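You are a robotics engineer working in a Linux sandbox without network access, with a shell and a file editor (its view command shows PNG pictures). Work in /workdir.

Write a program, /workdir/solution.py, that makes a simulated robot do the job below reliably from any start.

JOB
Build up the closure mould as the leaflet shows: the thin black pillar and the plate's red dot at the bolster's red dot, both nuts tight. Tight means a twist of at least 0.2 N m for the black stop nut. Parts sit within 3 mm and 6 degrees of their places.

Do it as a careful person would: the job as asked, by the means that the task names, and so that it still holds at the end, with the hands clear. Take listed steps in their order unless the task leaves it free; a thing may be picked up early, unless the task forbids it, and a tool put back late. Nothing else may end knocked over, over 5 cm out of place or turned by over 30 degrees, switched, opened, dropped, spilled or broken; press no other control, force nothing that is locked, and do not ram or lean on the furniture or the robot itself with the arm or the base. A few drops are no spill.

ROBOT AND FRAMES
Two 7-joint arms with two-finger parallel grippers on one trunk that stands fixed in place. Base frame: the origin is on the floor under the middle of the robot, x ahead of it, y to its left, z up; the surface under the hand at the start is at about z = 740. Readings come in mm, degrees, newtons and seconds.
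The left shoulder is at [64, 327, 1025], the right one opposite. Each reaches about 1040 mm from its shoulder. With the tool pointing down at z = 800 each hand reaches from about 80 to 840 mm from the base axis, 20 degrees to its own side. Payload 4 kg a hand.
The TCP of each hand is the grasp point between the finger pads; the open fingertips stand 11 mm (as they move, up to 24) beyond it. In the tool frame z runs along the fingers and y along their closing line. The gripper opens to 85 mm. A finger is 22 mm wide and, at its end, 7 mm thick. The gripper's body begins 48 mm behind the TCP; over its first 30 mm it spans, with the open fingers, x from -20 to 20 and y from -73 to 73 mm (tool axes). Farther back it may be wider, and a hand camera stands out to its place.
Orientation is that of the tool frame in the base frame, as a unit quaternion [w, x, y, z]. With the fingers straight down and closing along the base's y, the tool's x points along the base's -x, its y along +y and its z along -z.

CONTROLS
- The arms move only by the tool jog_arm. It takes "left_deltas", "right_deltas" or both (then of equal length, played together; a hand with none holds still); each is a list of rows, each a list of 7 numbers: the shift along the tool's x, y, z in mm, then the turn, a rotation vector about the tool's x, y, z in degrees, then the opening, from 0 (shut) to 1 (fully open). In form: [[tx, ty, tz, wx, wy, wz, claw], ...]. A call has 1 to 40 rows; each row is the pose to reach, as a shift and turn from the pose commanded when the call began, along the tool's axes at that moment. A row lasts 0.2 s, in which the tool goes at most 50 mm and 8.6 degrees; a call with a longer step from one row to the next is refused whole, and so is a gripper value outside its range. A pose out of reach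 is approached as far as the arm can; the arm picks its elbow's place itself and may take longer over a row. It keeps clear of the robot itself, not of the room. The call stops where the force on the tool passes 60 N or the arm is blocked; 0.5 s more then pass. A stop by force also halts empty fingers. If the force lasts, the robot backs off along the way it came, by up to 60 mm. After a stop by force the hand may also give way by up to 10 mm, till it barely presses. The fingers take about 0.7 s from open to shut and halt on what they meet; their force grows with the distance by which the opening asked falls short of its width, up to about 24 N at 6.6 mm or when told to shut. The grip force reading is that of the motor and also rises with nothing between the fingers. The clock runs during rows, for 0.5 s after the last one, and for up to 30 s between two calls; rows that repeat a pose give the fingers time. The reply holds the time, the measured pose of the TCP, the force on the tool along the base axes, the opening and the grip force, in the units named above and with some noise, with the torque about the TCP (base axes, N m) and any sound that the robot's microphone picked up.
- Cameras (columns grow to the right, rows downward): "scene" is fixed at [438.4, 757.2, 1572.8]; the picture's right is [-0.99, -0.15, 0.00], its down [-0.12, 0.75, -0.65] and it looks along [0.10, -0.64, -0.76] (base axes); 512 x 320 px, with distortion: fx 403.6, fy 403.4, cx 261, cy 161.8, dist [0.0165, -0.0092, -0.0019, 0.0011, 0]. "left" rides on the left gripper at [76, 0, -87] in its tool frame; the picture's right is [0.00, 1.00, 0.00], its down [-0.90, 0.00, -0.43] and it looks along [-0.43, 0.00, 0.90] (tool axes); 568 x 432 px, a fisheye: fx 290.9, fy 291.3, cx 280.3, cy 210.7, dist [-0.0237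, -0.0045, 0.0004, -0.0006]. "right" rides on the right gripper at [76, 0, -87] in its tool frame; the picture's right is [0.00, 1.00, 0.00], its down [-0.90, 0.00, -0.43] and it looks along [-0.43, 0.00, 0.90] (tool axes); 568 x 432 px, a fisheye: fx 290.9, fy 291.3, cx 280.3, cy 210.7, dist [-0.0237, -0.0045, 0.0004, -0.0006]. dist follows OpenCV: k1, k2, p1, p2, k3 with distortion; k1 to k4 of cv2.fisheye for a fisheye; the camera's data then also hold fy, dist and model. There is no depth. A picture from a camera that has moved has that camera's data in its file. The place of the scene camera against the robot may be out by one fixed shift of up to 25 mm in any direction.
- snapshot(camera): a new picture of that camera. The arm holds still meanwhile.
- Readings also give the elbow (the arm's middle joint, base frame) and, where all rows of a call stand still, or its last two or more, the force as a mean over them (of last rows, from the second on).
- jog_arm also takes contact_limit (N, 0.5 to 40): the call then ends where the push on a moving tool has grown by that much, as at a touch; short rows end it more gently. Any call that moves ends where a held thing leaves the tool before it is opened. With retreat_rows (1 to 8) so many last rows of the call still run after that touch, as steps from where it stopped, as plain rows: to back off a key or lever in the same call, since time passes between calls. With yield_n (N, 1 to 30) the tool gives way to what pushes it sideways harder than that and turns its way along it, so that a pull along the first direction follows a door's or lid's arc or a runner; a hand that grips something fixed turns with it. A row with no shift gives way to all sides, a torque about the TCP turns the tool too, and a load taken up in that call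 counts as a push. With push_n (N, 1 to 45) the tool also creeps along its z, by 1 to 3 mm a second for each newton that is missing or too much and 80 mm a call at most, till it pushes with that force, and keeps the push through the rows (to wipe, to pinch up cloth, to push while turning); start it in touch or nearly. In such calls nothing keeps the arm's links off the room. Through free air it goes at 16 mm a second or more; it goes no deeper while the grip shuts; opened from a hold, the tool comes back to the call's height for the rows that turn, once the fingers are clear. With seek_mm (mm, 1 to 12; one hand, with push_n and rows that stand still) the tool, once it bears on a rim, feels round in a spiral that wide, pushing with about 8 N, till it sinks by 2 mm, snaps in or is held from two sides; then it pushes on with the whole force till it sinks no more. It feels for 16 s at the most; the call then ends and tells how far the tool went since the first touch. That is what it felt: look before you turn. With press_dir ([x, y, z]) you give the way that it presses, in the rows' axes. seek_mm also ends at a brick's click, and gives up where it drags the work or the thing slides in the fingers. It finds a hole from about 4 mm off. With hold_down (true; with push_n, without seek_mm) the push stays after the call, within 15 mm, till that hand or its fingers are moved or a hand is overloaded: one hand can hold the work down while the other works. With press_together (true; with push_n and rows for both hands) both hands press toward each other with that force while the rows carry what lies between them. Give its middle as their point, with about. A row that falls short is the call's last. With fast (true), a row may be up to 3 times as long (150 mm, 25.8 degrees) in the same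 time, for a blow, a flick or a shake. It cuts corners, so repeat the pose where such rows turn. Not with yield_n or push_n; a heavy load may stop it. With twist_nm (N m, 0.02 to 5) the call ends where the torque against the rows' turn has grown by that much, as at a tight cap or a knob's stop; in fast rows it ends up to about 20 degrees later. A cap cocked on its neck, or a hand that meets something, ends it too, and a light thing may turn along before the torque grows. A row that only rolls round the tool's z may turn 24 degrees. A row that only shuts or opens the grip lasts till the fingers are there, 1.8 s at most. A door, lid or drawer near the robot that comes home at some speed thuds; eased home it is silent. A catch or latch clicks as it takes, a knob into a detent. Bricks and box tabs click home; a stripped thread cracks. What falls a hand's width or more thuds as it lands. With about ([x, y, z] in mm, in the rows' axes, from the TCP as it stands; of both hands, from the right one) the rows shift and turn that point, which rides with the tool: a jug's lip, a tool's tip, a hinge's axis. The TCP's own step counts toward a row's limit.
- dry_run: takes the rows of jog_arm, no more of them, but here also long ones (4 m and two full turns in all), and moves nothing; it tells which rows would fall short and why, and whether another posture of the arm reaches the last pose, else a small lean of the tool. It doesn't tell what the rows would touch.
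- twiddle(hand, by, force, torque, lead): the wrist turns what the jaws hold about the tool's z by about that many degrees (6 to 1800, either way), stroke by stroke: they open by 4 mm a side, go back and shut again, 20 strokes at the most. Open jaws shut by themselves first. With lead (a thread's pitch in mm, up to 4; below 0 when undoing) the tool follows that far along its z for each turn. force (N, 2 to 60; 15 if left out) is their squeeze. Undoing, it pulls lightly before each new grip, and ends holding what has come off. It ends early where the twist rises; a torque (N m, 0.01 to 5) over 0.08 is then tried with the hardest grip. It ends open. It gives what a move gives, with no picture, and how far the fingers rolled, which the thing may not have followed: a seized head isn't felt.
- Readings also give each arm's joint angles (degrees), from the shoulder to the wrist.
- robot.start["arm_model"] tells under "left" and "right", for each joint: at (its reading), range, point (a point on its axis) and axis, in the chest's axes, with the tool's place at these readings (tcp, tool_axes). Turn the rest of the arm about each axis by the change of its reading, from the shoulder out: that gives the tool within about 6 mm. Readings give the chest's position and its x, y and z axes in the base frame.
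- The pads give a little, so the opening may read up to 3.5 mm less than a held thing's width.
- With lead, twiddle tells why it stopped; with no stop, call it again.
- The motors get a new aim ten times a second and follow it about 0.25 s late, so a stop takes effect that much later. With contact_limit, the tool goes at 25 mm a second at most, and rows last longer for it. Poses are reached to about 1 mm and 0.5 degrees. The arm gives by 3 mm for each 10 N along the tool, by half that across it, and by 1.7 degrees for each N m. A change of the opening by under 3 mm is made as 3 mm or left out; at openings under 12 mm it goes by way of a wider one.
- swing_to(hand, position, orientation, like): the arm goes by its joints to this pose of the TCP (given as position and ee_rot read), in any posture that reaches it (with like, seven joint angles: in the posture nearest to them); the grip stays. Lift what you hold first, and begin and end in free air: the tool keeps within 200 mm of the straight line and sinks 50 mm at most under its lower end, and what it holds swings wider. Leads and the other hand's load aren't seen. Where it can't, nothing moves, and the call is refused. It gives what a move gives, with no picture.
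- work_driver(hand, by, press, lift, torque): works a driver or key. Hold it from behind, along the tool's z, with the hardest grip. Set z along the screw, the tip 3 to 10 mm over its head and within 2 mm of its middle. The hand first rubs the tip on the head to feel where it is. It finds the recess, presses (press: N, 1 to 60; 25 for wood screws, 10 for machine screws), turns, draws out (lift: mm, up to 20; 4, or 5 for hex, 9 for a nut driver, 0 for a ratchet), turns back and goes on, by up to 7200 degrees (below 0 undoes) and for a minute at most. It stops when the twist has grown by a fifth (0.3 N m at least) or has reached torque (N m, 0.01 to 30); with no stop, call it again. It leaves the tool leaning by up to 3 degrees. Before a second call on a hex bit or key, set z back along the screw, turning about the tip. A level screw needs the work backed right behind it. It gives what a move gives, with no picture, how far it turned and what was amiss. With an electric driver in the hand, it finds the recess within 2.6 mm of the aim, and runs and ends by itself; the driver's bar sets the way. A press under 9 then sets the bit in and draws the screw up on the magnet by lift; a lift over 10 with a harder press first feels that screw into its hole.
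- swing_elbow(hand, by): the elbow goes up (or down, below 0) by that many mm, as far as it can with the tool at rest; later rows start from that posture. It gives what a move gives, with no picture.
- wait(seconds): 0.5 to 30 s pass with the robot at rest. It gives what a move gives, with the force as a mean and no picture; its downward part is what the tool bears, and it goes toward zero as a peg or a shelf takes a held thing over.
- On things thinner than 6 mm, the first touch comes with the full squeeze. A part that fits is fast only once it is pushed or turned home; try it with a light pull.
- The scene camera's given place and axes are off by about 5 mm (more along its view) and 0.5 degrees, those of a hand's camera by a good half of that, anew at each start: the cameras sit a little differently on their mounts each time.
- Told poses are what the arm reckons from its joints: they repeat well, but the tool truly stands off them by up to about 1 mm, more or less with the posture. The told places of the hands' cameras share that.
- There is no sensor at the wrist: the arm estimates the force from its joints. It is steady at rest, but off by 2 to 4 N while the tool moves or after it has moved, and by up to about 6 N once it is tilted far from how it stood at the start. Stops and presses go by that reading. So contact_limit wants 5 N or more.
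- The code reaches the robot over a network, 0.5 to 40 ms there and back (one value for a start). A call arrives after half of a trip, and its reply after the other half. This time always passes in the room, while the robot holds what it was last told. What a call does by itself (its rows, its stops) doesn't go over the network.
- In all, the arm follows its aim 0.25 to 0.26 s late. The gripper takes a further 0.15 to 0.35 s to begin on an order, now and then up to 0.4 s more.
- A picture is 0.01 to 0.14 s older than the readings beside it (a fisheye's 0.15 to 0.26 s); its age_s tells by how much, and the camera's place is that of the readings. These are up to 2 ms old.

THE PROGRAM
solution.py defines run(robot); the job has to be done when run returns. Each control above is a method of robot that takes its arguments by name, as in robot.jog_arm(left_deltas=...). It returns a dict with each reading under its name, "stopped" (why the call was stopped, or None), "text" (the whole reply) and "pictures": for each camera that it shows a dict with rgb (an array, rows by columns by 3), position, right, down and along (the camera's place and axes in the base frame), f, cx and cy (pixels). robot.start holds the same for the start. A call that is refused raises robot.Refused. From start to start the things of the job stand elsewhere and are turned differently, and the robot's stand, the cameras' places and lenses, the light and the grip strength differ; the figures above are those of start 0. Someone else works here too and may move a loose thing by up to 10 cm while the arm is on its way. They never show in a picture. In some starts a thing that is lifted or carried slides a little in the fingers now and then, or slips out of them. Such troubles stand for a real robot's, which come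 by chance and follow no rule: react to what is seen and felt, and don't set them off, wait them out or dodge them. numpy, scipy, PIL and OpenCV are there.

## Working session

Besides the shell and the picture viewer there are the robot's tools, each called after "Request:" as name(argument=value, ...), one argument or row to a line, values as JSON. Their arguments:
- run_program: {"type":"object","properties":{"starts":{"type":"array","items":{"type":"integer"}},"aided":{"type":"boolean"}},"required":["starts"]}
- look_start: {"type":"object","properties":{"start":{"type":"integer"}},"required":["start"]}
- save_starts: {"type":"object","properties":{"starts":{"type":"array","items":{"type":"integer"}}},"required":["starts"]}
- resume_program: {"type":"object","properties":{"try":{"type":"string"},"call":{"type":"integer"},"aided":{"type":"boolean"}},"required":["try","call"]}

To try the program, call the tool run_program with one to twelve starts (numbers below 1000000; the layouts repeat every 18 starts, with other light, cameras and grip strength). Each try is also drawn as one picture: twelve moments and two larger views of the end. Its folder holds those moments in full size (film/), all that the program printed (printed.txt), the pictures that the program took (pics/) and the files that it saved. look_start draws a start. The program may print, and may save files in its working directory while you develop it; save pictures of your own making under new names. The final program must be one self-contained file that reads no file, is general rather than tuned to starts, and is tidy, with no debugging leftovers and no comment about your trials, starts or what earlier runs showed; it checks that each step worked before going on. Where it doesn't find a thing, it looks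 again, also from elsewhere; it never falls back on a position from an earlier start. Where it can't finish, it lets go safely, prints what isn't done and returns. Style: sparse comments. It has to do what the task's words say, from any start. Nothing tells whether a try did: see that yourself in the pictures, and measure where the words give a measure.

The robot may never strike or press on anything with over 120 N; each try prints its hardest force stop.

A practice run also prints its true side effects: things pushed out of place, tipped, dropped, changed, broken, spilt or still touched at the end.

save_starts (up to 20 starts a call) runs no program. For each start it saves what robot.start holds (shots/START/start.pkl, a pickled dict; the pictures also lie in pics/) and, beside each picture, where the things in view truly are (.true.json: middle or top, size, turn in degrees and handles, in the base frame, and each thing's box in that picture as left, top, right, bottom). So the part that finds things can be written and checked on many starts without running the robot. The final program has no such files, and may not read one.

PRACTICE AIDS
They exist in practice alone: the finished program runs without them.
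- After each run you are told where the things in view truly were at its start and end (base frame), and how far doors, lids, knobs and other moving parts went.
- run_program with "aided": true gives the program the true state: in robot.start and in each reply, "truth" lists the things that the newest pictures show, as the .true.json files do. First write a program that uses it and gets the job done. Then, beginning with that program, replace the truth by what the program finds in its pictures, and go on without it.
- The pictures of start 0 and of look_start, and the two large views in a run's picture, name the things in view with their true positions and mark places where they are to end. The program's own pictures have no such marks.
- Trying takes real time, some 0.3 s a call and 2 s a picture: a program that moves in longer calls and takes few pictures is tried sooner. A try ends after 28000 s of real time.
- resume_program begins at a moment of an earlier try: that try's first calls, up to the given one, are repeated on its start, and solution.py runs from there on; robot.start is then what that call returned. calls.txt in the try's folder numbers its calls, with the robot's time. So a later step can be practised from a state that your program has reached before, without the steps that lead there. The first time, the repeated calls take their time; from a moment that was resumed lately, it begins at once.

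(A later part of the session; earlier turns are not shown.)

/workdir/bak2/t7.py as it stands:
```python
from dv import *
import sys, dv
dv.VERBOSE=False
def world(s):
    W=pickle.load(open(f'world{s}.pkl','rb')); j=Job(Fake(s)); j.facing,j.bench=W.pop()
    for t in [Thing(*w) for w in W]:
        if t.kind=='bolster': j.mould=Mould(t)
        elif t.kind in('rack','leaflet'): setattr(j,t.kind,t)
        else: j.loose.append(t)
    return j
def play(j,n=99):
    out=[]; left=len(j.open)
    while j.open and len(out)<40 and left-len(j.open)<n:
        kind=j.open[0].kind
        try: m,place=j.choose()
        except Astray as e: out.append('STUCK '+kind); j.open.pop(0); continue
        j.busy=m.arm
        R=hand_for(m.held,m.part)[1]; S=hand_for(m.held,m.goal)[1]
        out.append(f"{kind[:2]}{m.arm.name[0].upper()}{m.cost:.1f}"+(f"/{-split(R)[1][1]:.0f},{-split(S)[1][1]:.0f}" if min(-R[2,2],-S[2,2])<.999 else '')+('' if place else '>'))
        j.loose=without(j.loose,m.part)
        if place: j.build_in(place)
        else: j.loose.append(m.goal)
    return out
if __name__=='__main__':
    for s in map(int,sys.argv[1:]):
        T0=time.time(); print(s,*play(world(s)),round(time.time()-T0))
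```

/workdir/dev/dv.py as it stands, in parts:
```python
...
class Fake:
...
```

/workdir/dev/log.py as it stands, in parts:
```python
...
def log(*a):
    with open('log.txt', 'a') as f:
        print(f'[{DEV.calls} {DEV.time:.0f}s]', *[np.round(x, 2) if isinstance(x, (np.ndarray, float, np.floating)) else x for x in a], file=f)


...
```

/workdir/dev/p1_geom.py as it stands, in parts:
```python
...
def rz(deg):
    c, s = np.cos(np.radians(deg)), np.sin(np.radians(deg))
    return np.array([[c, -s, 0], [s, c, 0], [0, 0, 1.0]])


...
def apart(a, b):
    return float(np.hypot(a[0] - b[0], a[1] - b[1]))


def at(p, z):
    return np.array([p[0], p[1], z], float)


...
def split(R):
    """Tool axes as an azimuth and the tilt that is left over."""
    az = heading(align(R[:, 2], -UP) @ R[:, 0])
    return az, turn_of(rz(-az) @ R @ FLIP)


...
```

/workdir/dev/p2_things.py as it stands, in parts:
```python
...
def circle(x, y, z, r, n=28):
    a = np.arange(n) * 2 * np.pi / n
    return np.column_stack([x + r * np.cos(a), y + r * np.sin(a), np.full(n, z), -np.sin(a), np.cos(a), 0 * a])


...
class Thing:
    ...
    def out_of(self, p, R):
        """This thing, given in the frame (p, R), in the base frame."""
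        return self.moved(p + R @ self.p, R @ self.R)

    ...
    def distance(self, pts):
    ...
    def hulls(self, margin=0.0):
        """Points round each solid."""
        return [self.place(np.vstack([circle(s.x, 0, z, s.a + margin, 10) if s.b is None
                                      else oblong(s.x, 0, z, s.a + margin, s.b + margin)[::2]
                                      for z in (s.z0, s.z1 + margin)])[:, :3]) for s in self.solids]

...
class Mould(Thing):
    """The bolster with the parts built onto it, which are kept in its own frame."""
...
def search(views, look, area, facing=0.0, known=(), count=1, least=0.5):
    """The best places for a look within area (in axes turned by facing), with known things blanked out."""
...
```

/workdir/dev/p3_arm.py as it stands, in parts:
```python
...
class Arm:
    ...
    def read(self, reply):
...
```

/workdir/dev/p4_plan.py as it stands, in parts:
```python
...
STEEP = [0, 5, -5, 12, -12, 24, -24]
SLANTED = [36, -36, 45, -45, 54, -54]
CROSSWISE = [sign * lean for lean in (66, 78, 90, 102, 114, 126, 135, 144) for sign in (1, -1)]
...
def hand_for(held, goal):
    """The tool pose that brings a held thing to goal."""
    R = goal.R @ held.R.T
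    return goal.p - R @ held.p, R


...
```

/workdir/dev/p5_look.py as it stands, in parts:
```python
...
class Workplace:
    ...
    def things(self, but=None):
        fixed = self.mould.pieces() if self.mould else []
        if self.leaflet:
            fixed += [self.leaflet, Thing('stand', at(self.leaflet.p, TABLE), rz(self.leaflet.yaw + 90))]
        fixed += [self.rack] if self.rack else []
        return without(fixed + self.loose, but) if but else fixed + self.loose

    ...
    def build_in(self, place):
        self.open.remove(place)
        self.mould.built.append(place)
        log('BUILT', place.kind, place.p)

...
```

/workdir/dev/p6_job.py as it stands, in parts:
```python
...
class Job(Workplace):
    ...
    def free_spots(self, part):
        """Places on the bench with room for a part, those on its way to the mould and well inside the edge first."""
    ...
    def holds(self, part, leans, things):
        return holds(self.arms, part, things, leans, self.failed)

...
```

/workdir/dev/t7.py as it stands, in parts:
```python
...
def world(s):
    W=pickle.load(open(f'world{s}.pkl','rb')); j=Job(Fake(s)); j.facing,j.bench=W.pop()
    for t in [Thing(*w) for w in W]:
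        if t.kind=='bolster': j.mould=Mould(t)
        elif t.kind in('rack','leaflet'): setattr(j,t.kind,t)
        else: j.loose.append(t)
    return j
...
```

```bash
cd /workdir/dev; cat p2b_hunt.py
```

```text
# ---------------------------------------------------------------- finding fallen parts

COLOURS = {'core': 'steel', 'pillar': 'steel', 'thin pillar': 'dark', 'spring': 'blue', 'ring': 'gold', 'nut': 'dark'}
LYING = {'core': 93, 'pillar': 90, 'thin pillar': 90, 'spring': 90, 'ring': 90, 'nut': 90}
HOLES = {'bolster': [oblong(x, y, DECK - 16, 14, 14) for x, y in POCKETS] + [circle(x, y, DECK - 25, 7) for x, y in BORES],
         'rack': [circle(x, 0, 6, 7) for x in SLOTS]}
RIM, FACE = 32, 12


@functools.lru_cache(maxsize=None)
def outlines(kind):
    """Points either side of a part's outline and of its near end's rim, seen from every sixth degree off its axis."""
    found = []
    for tilt in range(0, 181, 6):
        part, mask = Thing(kind, [0, 0, 0], turn([0, tilt, 0])), np.zeros((400, 400), np.uint8)
        part.p = -part.middle
        for hull in part.hulls():
            cv2.fillConvexPoly(mask, cv2.convexHull(np.rint(4 * hull[:, :2] + 200).astype(np.int32)), 1)
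        line = (cv2.findContours(mask, cv2.RETR_EXTERNAL, cv2.CHAIN_APPROX_NONE)[0][0][:, 0] - 200) / 4
        k = np.arange(RIM) * len(line) // RIM
        out = 2.3 * unit(line[(k + 8) % len(line)] - line[k - 8])[:, ::-1] * [-1, 1]
        rays = np.dstack([np.repeat((line[k] - out / 3)[:, None], 100, 1), np.tile(np.arange(50, -50, -1), (RIM, 1))])
        depth = 50 - np.maximum(part.distance(rays), 0).argmin(1)
        end, z = (part.solids[-1], part.height) if tilt < 90 else (part.solids[0], 0)
        found.append(np.vstack([pts for sign in (-1, 1) for pts in (
            np.column_stack([line[k] + sign * out, depth]), part.place(circle(0, 0, z, end.a + 2.3 * sign, FACE)[:, :3]))]))
    return np.array(found, np.float32)


class Relief:
    """The heights at which a falling part meets the bench or these things."""

    def __init__(self, things):
        self.z = np.full((1500, 1500), TABLE, np.float32)
        for thing in sorted(things, key=lambda t: t.kind != 'bolster'):
            for hull in thing.hulls() if thing.kind != 'leaflet' else []:
                under = cv2.fillConvexPoly(np.zeros(self.z.shape, np.uint8), cv2.convexHull(self.cells(hull)), 1) > 0
                self.z[under] = np.maximum(self.z[under], hull[:, 2].max())
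            for hole in HOLES.get(thing.kind, []):
                rim = thing.place(hole[:, :3])
                cv2.fillConvexPoly(self.z, cv2.convexHull(self.cells(rim)), rim[0, 2])
        self.low, self.high = cv2.erode(self.z, np.ones((3, 3))), cv2.dilate(self.z, np.ones((3, 3)))

    @staticmethod
    def cells(pts):
        return np.clip(np.rint(pts[..., :2] / 2 + 750), 0, 1499).astype(np.int32)

    def settle(self, part, middles, axes):
        """Lets these poses down onto the relief; returns their middles and whether they would stay so."""
        spots = [(z - part.height / 2, s.a * share) for s in part.solids
                 for z, share in itertools.product(np.linspace(s.z0, s.z1, int((s.z1 - s.z0) / 12) + 2), (1, -0.6))]
        along, radius = np.array(spots).T
        under = along[:, None] * axes[:, None] + radius[:, None] * unit(axes * axes[:, 2:] - UP)[:, None]
        x, y = np.moveaxis(self.cells(middles[:, None] + under), -1, 0)
        low, high = self.low[y, x] - under[..., 2], self.high[y, x] - under[..., 2]
        z = np.clip(middles[:, 2], low.max(1) - 1, np.minimum(high.max(1), low.max(1) + 20) + 1)
        borne = high > z[:, None] - 5
        stays = borne[:, along > -8].any(1) & borne[:, along < 8].any(1) | (abs(axes[:, 2]) > 0.99)
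        return np.column_stack([middles[:, :2], z]), stays


def grain(rgb):
    """The direction of the edges at each pixel, as cosine and sine of twice their normal's angle."""
    r, g, b = np.moveaxis(np.log(cv2.GaussianBlur(rgb, (0, 0), 0.9) + 20), -1, 0)
    dy, dx = np.gradient(np.dstack([g, 2 * (r - g), 2 * (b - g)]), axis=(0, 1))
    double = np.dstack([(dx * dx - dy * dy).sum(2), (2 * dx * dy).sum(2)])
    return double / ((dx * dx + dy * dy).sum(2, keepdims=True) + 0.035 ** 2)


def distinct(pool, count):
    """The best rows (middle, axis, merit), leaving out near repeats."""
    pool, kept = pool[np.argsort(-pool[:, 6])[:8000]], []
    while len(pool) and len(kept) < count:
        kept.append(pool[0])
        pool = pool[(np.linalg.norm(pool[:, :3] - pool[0, :3], axis=1) > 9) | (pool[:, 3:6] @ pool[0, 3:6] < 0.9)]
    return np.array(kept).reshape(-1, 7)


class Hunt:
    """Searches pictures for a round part in any pose in which it can rest."""

    def __init__(self, views, kind, known):
        self.views, self.part, self.known, self.relief = views, Thing(kind, [0, 0, 0]), known, Relief(known)
        steel = COLOURS[kind] == 'steel'
        # Weights of edge direction, contrast, colour inside, colour outside and share in sight; then of the end's rim.
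        self.weights = np.array([1.2, 0.7, 0.3, -0.2, 0.35, 1.7, 1.15] if steel else [0.5, 0.3, 1, -1, -0.4, 0.3, 0])
        self.least = 0.62 if steel else 0.42
        self.shades, self.cues = [], []
        for view in views:
            depth = view.depths(known)
            new = (cv2.morphologyEx(depth, cv2.MORPH_GRADIENT, np.ones((5, 5))) < 16).astype(np.float32)
            for thing in (t for t in known if t.kind in MARKS or t.kind == 'core'):
                for u, v in view.project(thing.edges(view.p, known)[0]).astype(int):
                    cv2.circle(new, (u, v), 3, 0, -1)
            bare = cv2.erode(depth, np.ones((5, 5))) > 5000
            depth *= cv2.erode(view.depths([t for t in known if t.kind in ('leaflet', 'stand')]), np.ones((7, 7))) > 5000
            colour = view.maps[COLOURS[kind]]
            if steel:
                colour = np.where(bare, np.maximum(colour, 0.7 * view.maps['dark']), 0.5 * colour)
            edges = cv2.GaussianBlur(grain(view.rgb) * new[..., None], (0, 0), 1.2)
            self.shades.append(np.dstack([np.log(cv2.GaussianBlur(view.rgb, (0, 0), 1.0) + 20), colour]))
            self.cues.append(np.dstack([depth * view.open, new, edges]))

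    def seeds(self, pts):
        """Those points which show the part's colour wherever they are in sight."""
        hits, sights = np.zeros(len(pts)), np.zeros(len(pts))
        for view, cues in zip(self.views, self.cues):
            u, v = np.clip(np.rint(view.project(pts)), 0, np.array(view.open.shape[::-1]) - 1).astype(int).T
            seen = cues[v, u, 0] > np.linalg.norm(pts - view.p, axis=1) + 8
            hits, sights = hits + seen * cv2.dilate(view.maps[COLOURS[self.part.kind]], np.ones((3, 3)))[v, u], sights + seen
            keep = sights - hits < 0.3 * len(self.views) + 0.5
            pts, hits, sights = pts[keep], hits[keep], sights[keep]
        return pts[(sights >= 2) & (hits > 0.7 * sights)]

    def merit(self, middles, axes):
        """How well the outlines of these poses show in the pictures."""
        total, sights = np.zeros(len(middles)), np.zeros(len(middles))
        for view, shades, cues in zip(self.views, self.shades, self.cues):
            uv = view.project(middles)
            shown = np.flatnonzero((abs(uv - view.c) < view.c).all(1))
            if len(shown) == 0:
                continue
            c, axis, uv = middles[shown], axes[shown], uv[shown]
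            far = np.linalg.norm(view.p - c, axis=1, keepdims=True).astype(np.float32)
            back = (view.p - c) / far
            cos = np.clip((axis * back).sum(1), -1, 1)
            side = unit(np.cross(back, axis))
            scale = np.stack([view.project(c + d) - uv for d in (np.cross(side, back), side)], 1).astype(np.float32)
            pts = outlines(self.part.kind)[np.rint(np.degrees(np.arccos(cos)) / 6).astype(int)]
            q = uv[:, None].astype(np.float32) + pts[..., :2] @ scale * (far / (far - pts[..., 2]))[..., None]
            inner, outer = np.split(cv2.remap(shades, q, None, cv2.INTER_LINEAR), 2, axis=1)
            a, b = np.split(q, 2, axis=1)
            depth, new, even, odd = np.moveaxis(cv2.remap(cues, (a + b) / 2, None, cv2.INTER_NEAREST), -1, 0)
            seen = (depth > far - pts[:, :RIM + FACE, 2] - 4).astype(np.float32)
            seen[:, RIM:] *= cos[:, None] ** 2
            x, y = np.moveaxis(b - a, -1, 0)
            along = (even * (x * x - y * y) + odd * 2 * x * y) / (x * x + y * y + 1e-3)
            step = inner[..., :3] - outer[..., :3]
            contrast = abs(step[..., 1]) + 3 * (abs(step[..., 0] - step[..., 1]) + abs(step[..., 2] - step[..., 1]))
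            contrast = (contrast / (contrast + 0.25) - 0.3) * new
            terms = [(t * seen)[:, :RIM].sum(1) for t in (along, contrast, inner[..., 3] - 0.5, outer[..., 3] - 0.5, 1)]
            terms += [(t * seen)[:, RIM:].sum(1) for t in (along, contrast)]
            weight = (300 / far[:, 0]) ** 2
            total[shown] += weight * (self.weights @ terms) / RIM
            sights[shown] += weight * (0.5 + 0.5 * seen[:, :RIM].mean(1))
        return total / (sights + 1)

    def rated(self, middles, axes):
        middles, stays = self.relief.settle(self.part, middles, axes)
        return np.column_stack([middles[stays], axes[stays], self.merit(middles[stays], axes[stays])])

    def polished(self, row):
        R = rz(heading(row[3:6])) @ turn([0, angle(row[3:6], UP), 0])
        square, lean = self.part.kind == 'core', 100 / self.part.size
        fits = []
        for spin in (0, 30, 60) if square else (0,):
            part = self.part.moved(row[:3] - self.part.height / 2 * row[3:6], R @ rz(spin))
            part.score = row[6]
            fits.append(fit(part, self.views, [2, 2, 3, lean, lean, 10 * square], (part.middle, part.R), self.known)[0])
        return max(fits, key=lambda t: t.share)

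    def among(self, pts):
        """The likely poses near these points, best first."""
        seeds, rng, part, n = self.seeds(pts), np.random.default_rng(0), self.part, 20000
        if len(seeds) == 0:
            return []
        squash = np.array([[1, 1, 0.05], [1, 1, 0.05], [1, 1, 1], [1, 1, 0.5], [0.002, 0.002, 1]])[np.arange(n) % 5]
        pool = []
        for _ in range(int(np.clip(len(seeds) / 500, 2, 16))):
            middles = seeds[rng.integers(len(seeds), size=n)] + rng.normal(0, 8 if part.height < 30 else 3, (n, 3))
            pool.append(self.rated(middles * [1, 1, 0], unit(rng.normal(size=(n, 3)) * squash)))
        pool = np.vstack(pool)
        for size, kept in ((1.0, 160), (0.7, 80), (0.5, 50), (0.3, 30), (0.2, 20)):
            pool = np.repeat(distinct(pool, kept), 100, 0)
            noise = size * rng.normal(size=(len(pool), 7)) * (np.arange(len(pool)) % 100 > 0)[:, None]
            pool = self.rated(pool[:, :3] + 3 * noise[:, :3] + 0.12 * part.height * noise[:, 6:] * pool[:, 3:6],
                              unit(pool[:, 3:6] + 5 / part.size * noise[:, 3:6] * (np.arange(len(pool)) % 2)[:, None]))
        found = [self.polished(row) for row in distinct(pool, 10) if row[6] > 0.7 * self.least]
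        found.sort(key=lambda t: -t.score - t.share)
        log('  hunt', part.kind, len(seeds), *['%.2f+%.2f(%.0f,%.0f,%.0f t%.0f)' % (t.score, t.share, *t.middle, t.tilt) for t in found[:6]])
        return found
```

```bash
cd /workdir; python - <<'E'
import glob,re
for f in sorted(glob.glob('runs/0[12]*/log.txt')):
    L=open(f).read().split('\n')
    for k,l in enumerate(L):
        m=re.search(r'hunt ([a-z ]+?) (\d+) (.*)',l)
        if not m: continue
        least=.62 if m[1] in('core','pillar') else .42
        C=[(float(a),float(b),c) for a,b,c in re.findall(r'(-?[\d.]+)\+(-?[\d.]+)\(([^)]*)\)',m[3])]
        strict=[c for c in C if c[0]>least and c[1]>.3]
        if not strict and C: print(f[5:18],l[:170])
E
cd dev; cat > t59.py <<'E'
from t33 import *
def world_at(run,call,start):
    r=Run(run); W=[ts for c,tag,ts in r.notes if tag in('recover','stock') and c<=call][-1]
    j=Job(Fake(start)); w=world(start%18); j.facing,j.bench=w.facing,w.bench
    j.mould=Mould(W[0])
    for t in W[1:]:
        if t.kind in('rack','leaflet'): setattr(j,t.kind,t)
        elif t.kind=='stand': pass
        elif t.p[2]>760 and j.mould.distance(t.p)<40 :
            j.build_in(min(j.open,key=lambda o:np.linalg.norm(o.out_of(j.mould.p,j.mould.R).p-t.p)))
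        else: j.loose.append(t)
    return j
def plot(j,name,pts=()):
    im=np.full((900,1300,3),255,np.uint8); F=rz(j.facing)
    f=lambda p:np.column_stack([650-(p@F)[:,1]*.8,880-(p@F)[:,0]*.7]).astype(np.int32)
    for o in j.things():
        for h in o.hulls(): cv2.polylines(im,[cv2.convexHull(f(h))],True,(0,0,0),1)
    n,fa,r,l=j.bench; cv2.polylines(im,[f(np.array([[n,r,0],[n,l,0],[fa,l,0],[fa,r,0]])@F.T)],True,(0,160,0),1)
    for a in j.arms: cv2.circle(im,tuple(map(int,f(a.shoulder[None])[0])),6,(255,0,0),-1)
    for p in pts: cv2.circle(im,tuple(map(int,f(at(p,0)[None])[0])),3,(0,0,255),-1)
    cv2.imwrite(name,im)
if __name__=='__main__':
    j=world_at('022_start135',203,135); t=[t for t in j.loose if t.kind=='plate'][0]; th=j.things(t)
    print(j.facing,j.bench,t.p,t.yaw,[apart(t.p,a.shoulder) for a in j.arms])
    for h in j.holds(t,STEEP+SLANTED+CROSSWISE,th)[:8]: print(h.cost,h.arm.name,split(hand_for(h.held,h.part)[1]))
    plot(j,'/workdir/v/a.png',j.free_spots(t))
E
python t59.py
```

```text
011_start2/lo [69 162s]   hunt core 27173 0.48+0.35(720,299,784 t91) 0.50+0.24(730,229,782 t87) 0.48+0.25(730,227,782 t97) 0.47+0.25(621,-57,774 t56) 0.47+0.24(728,239,783 t95) 0.47+0.
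011_start2/lo [78 188s]   hunt core 27611 0.45+0.37(740,222,809 t171) 0.45+0.33(731,204,806 t172) 0.44+0.28(715,301,790 t95) 0.45+0.27(730,226,786 t91) 0.44+0.28(730,274,805 t4) 0.46+0
011_start2/lo [206 475s]   hunt core 29684 0.52+0.31(493,-77,749 t93) 0.52+0.28(493,-50,749 t95) 0.51+0.28(492,-51,748 t94) 0.51+0.27(727,233,783 t90) 0.54+0.21(493,-64,748 t93) 0.50+0
011_start2/lo [235 539s]   hunt core 1187 0.44+0.40(735,395,804 t171) 0.47+0.29(866,325,758 t90) 0.43+0.31(730,367,780 t93) 0.45+0.24(864,326,759 t92)
011_start2/lo [244 561s]   hunt core 29574 0.51+0.31(728,232,782 t91) 0.51+0.30(493,-50,749 t95) 0.52+0.27(492,-60,748 t94) 0.53+0.25(493,-50,749 t95) 0.54+0.18(493,-63,749 t93) 0.51+0
011_start2/lo [253 586s]   hunt core 29561 0.51+0.36(493,-78,749 t93) 0.51+0.31(727,233,782 t92) 0.50+0.30(493,-49,749 t96) 0.51+0.24(493,-50,749 t95) 0.52+0.22(493,-62,749 t93) 0.52+0
011_start2/lo [262 610s]   hunt core 33516 0.48+0.29(495,-93,775 t173) 0.52+0.24(494,-85,775 t174) 0.49+0.24(493,-95,751 t89) 0.50+0.23(491,-107,752 t96) 0.45+0.26(657,-117,803 t93) 0.
011_start2/lo [354 820s]   hunt core 33581 0.54+0.29(494,-86,774 t176) 0.45+0.32(735,233,784 t86) 0.46+0.31(733,202,808 t171) 0.49+0.27(491,-84,779 t6) 0.47+0.28(732,204,810 t7) 0.50+0
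011_start2/lo [383 881s]   hunt core 2048 0.54+0.34(730,378,793 t115) 0.53+0.34(731,372,782 t91) 0.57+0.28(725,403,816 t5) 0.51+0.34(725,396,806 t3) 0.52+0.32(731,379,796 t69) 0.49+0.3
011_start2/lo [392 900s]   hunt core 33620 0.51+0.29(495,-87,774 t174) 0.52+0.23(492,-113,749 t93) 0.48+0.24(492,-85,780 t7) 0.50+0.21(492,-90,755 t101) 0.51+0.19(491,-108,755 t100) 0.
011_start2/lo [401 925s]   hunt core 29648 0.52+0.33(494,-78,750 t93) 0.51+0.31(727,233,783 t90) 0.55+0.26(493,-61,749 t93) 0.51+0.28(492,-53,748 t93) 0.53+0.25(492,-59,747 t93) 0.53+0
011_start2/lo [410 950s]   hunt core 33920 0.53+0.26(494,-86,773 t175) 0.51+0.27(492,-97,751 t96) 0.53+0.23(491,-108,754 t100) 0.49+0.26(491,-94,753 t100) 0.52+0.20(493,-114,750 t93) 0
011_start2/lo [510 1168s]   hunt core 29145 0.51+0.33(492,-49,749 t94) 0.51+0.31(727,234,782 t93) 0.52+0.29(492,-56,748 t94) 0.52+0.28(493,-78,750 t92) 0.55+0.24(494,-64,749 t92) 0.51+
011_start2/lo [539 1230s]   hunt core 1240 0.54+0.24(867,317,756 t85) 0.49+0.26(865,326,758 t88) 0.44+0.28(734,370,785 t87)
011_start2/lo [556 1269s]   hunt core 33587 0.53+0.28(494,-87,773 t174) 0.54+0.24(492,-114,750 t92) 0.50+0.25(492,-96,750 t90) 0.53+0.22(492,-115,750 t93) 0.53+0.18(492,-104,751 t95) 0
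011_start2/lo [565 1295s]   hunt core 29280 0.51+0.35(494,-30,749 t92) 0.53+0.33(493,-77,749 t92) 0.51+0.33(492,-49,749 t94) 0.51+0.30(493,-70,748 t95) 0.53+0.27(493,-61,747 t92) 0.51+
011_start2/lo [574 1319s]   hunt core 33837 0.52+0.28(492,-108,752 t96) 0.49+0.28(732,204,809 t8) 0.45+0.30(721,228,789 t89) 0.51+0.22(493,-115,750 t94) 0.51+0.18(491,-112,751 t93) 0.5
011_start2/lo [595 1359s]   hunt core 59096 0.59+0.41(873,304,754 t101) 0.48+0.39(872,308,753 t95) 0.49+0.36(873,312,765 t71) 0.52+0.31(878,301,763 t69) 0.47+0.30(877,311,753 t89) 0.45
011_start2/lo [690 1576s]   hunt core 33380 0.53+0.30(491,-108,756 t101) 0.53+0.29(494,-86,774 t175) 0.52+0.26(493,-96,749 t90) 0.49+0.26(495,-99,752 t91) 0.51+0.21(493,-111,750 t91) 0
011_start2/lo [727 1653s]   hunt core 1127 0.61+0.32(868,319,757 t96) 0.46+0.36(732,389,823 t141) 0.44+0.36(732,370,782 t93) 0.47+0.28(862,326,759 t99) 0.47+0.25(736,385,811 t18) 0.44+
011_start2/lo [752 1701s]   hunt core 29418 0.52+0.33(493,-49,748 t95) 0.51+0.32(494,-78,749 t93) 0.51+0.30(493,-30,749 t94) 0.52+0.27(493,-49,748 t95) 0.51+0.25(493,-69,748 t94) 0.51+
017_start83/l [251 524s]   hunt ring 643 0.33+1.00(396,-65,759 t158) 0.33+0.89(504,-302,758 t151) 0.31+0.62(501,-304,760 t161)
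017_start83/l [260 553s]   hunt ring 755 0.38+0.97(396,-65,756 t153) 0.35+0.79(428,-257,756 t154) 0.30+0.67(426,-256,756 t150)
017_start83/l [290 626s]   hunt ring 690 0.36+0.94(395,-67,756 t157) 0.37+0.78(428,-256,757 t152) 0.34+0.76(504,-303,758 t156) 0.29+0.74(501,-305,758 t161) 0.31+0.70(502,-303,757 t149)
017_start83/l [320 703s]   hunt ring 704 0.37+0.86(396,-65,757 t155) 0.35+0.70(395,-67,756 t157) 0.34+0.67(428,-256,758 t155) 0.30+0.64(501,-304,757 t155) 0.32+0.57(504,-303,757 t156) 
022_start139/ [343 889s]   hunt nut 6266 0.32+0.72(560,53,761 t158)
022_start139/ [351 914s]   hunt nut 3481 0.31+0.50(560,50,762 t168)
022_start139/ [380 992s]   hunt nut 3502 0.31+0.84(559,53,761 t159)
022_start139/ [410 1081s]   hunt nut 2951 0.40+0.85(558,53,760 t158) 0.33+0.63(561,47,762 t164) 0.36+0.40(562,50,760 t4) 0.31+0.34(558,48,760 t22) 0.29+0.33(561,52,761 t7)
45.0 [ 548.71 1289.76 -780.65  520.43] [1034.86  247.59  739.97] -52.02119002406454 [978.3354958278585, 1133.1205098779599]
```

```bash
cd /workdir/dev; wc -l p*.py; ls; cat t59.py
```

```text
  199 p1_geom.py
  356 p2_things.py
  183 p2b_hunt.py
  197 p3_arm.py
  164 p4_plan.py
  349 p5_look.py
  453 p6_job.py
 1901 total
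bak1
base.py
build.py
cal004.npy
cal004b.npy
cases.pkl
dv.py
ef.py
ev.sh
ex1.py
ex2.py
ex3.py
ex4.py
ex5.py
ex6.py
log.py
m004.npy
m1.py
m2.py
m3.py
m4.py
mc.txt
mkcases.py
mkresume.py
o1.txt
o2.txt
old2_p2b.py
old2_p4.py
old3_p4.py
old_p1.py
old_p2.py
old_p3.py
old_p4.py
p1_geom.py
p2_things.py
p2b_hunt.py
p3_arm.py
p4_plan.py
p5_look.py
p6_job.py
resume.py
t1.py
t10.py
t11.py
t12.py
t13.py
t14.py
t15.py
t16.py
t17.py
t18.py
t19.py
t2.py
t20.py
t21.py
t22.py
t23.py
t24.py
t25.py
t26.py
t27.py
t28.py
t3.py
t30.py
t31.py
t32.py
t33.py
t34.py
t35.py
t36.py
t4.py
t40.py
t41.py
t42.py
t43.py
t44.py
t45.py
t46.py
t47.py
t48.py
t49.py
t5.py
t50.py
t51.py
t52.py
t53.py
t54.py
t55.py
t56.py
t57.py
t58.py
t59.py
t6.py
t7.py
t8.py
t9.py
tune.py
util.py
vw.py
world0.pkl
world1.pkl
world10.pkl
world11.pkl
world12.pkl
world13.pkl
world14.pkl
world15.pkl
world16.pkl
world17.pkl
world18.pkl
world19.pkl
world2.pkl
world20.pkl
world21.pkl
world3.pkl
world4.pkl
world5.pkl
world6.pkl
world7.pkl
world8.pkl
world9.pkl
from t33 import *
def world_at(run,call,start):
    r=Run(run); W=[ts for c,tag,ts in r.notes if tag in('recover','stock') and c<=call][-1]
    j=Job(Fake(start)); w=world(start%18); j.facing,j.bench=w.facing,w.bench
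    j.mould=Mould(W[0])
    for t in W[1:]:
        if t.kind in('rack','leaflet'): setattr(j,t.kind,t)
        elif t.kind=='stand': pass
        elif t.p[2]>760 and j.mould.distance(t.p)<40 :
            j.build_in(min(j.open,key=lambda o:np.linalg.norm(o.out_of(j.mould.p,j.mould.R).p-t.p)))
        else: j.loose.append(t)
    return j
def plot(j,name,pts=()):
    im=np.full((900,1300,3),255,np.uint8); F=rz(j.facing)
    f=lambda p:np.column_stack([650-(p@F)[:,1]*.8,880-(p@F)[:,0]*.7]).astype(np.int32)
    for o in j.things():
        for h in o.hulls(): cv2.polylines(im,[cv2.convexHull(f(h))],True,(0,0,0),1)
    n,fa,r,l=j.bench; cv2.polylines(im,[f(np.array([[n,r,0],[n,l,0],[fa,l,0],[fa,r,0]])@F.T)],True,(0,160,0),1)
    for a in j.arms: cv2.circle(im,tuple(map(int,f(a.shoulder[None])[0])),6,(255,0,0),-1)
    for p in pts: cv2.circle(im,tuple(map(int,f(at(p,0)[None])[0])),3,(0,0,255),-1)
    cv2.imwrite(name,im)
if __name__=='__main__':
    j=world_at('022_start135',203,135); t=[t for t in j.loose if t.kind=='plate'][0]; th=j.things(t)
    print(j.facing,j.bench,t.p,t.yaw,[apart(t.p,a.shoulder) for a in j.arms])
    for h in j.holds(t,STEEP+SLANTED+CROSSWISE,th)[:8]: print(h.cost,h.arm.name,split(hand_for(h.held,h.part)[1]))
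    plot(j,'/workdir/v/a.png',j.free_spots(t))
```

View /workdir/dev/v/a.png

```text
The path /workdir/dev/v/a.png does not exist. Please provide a valid path.
```

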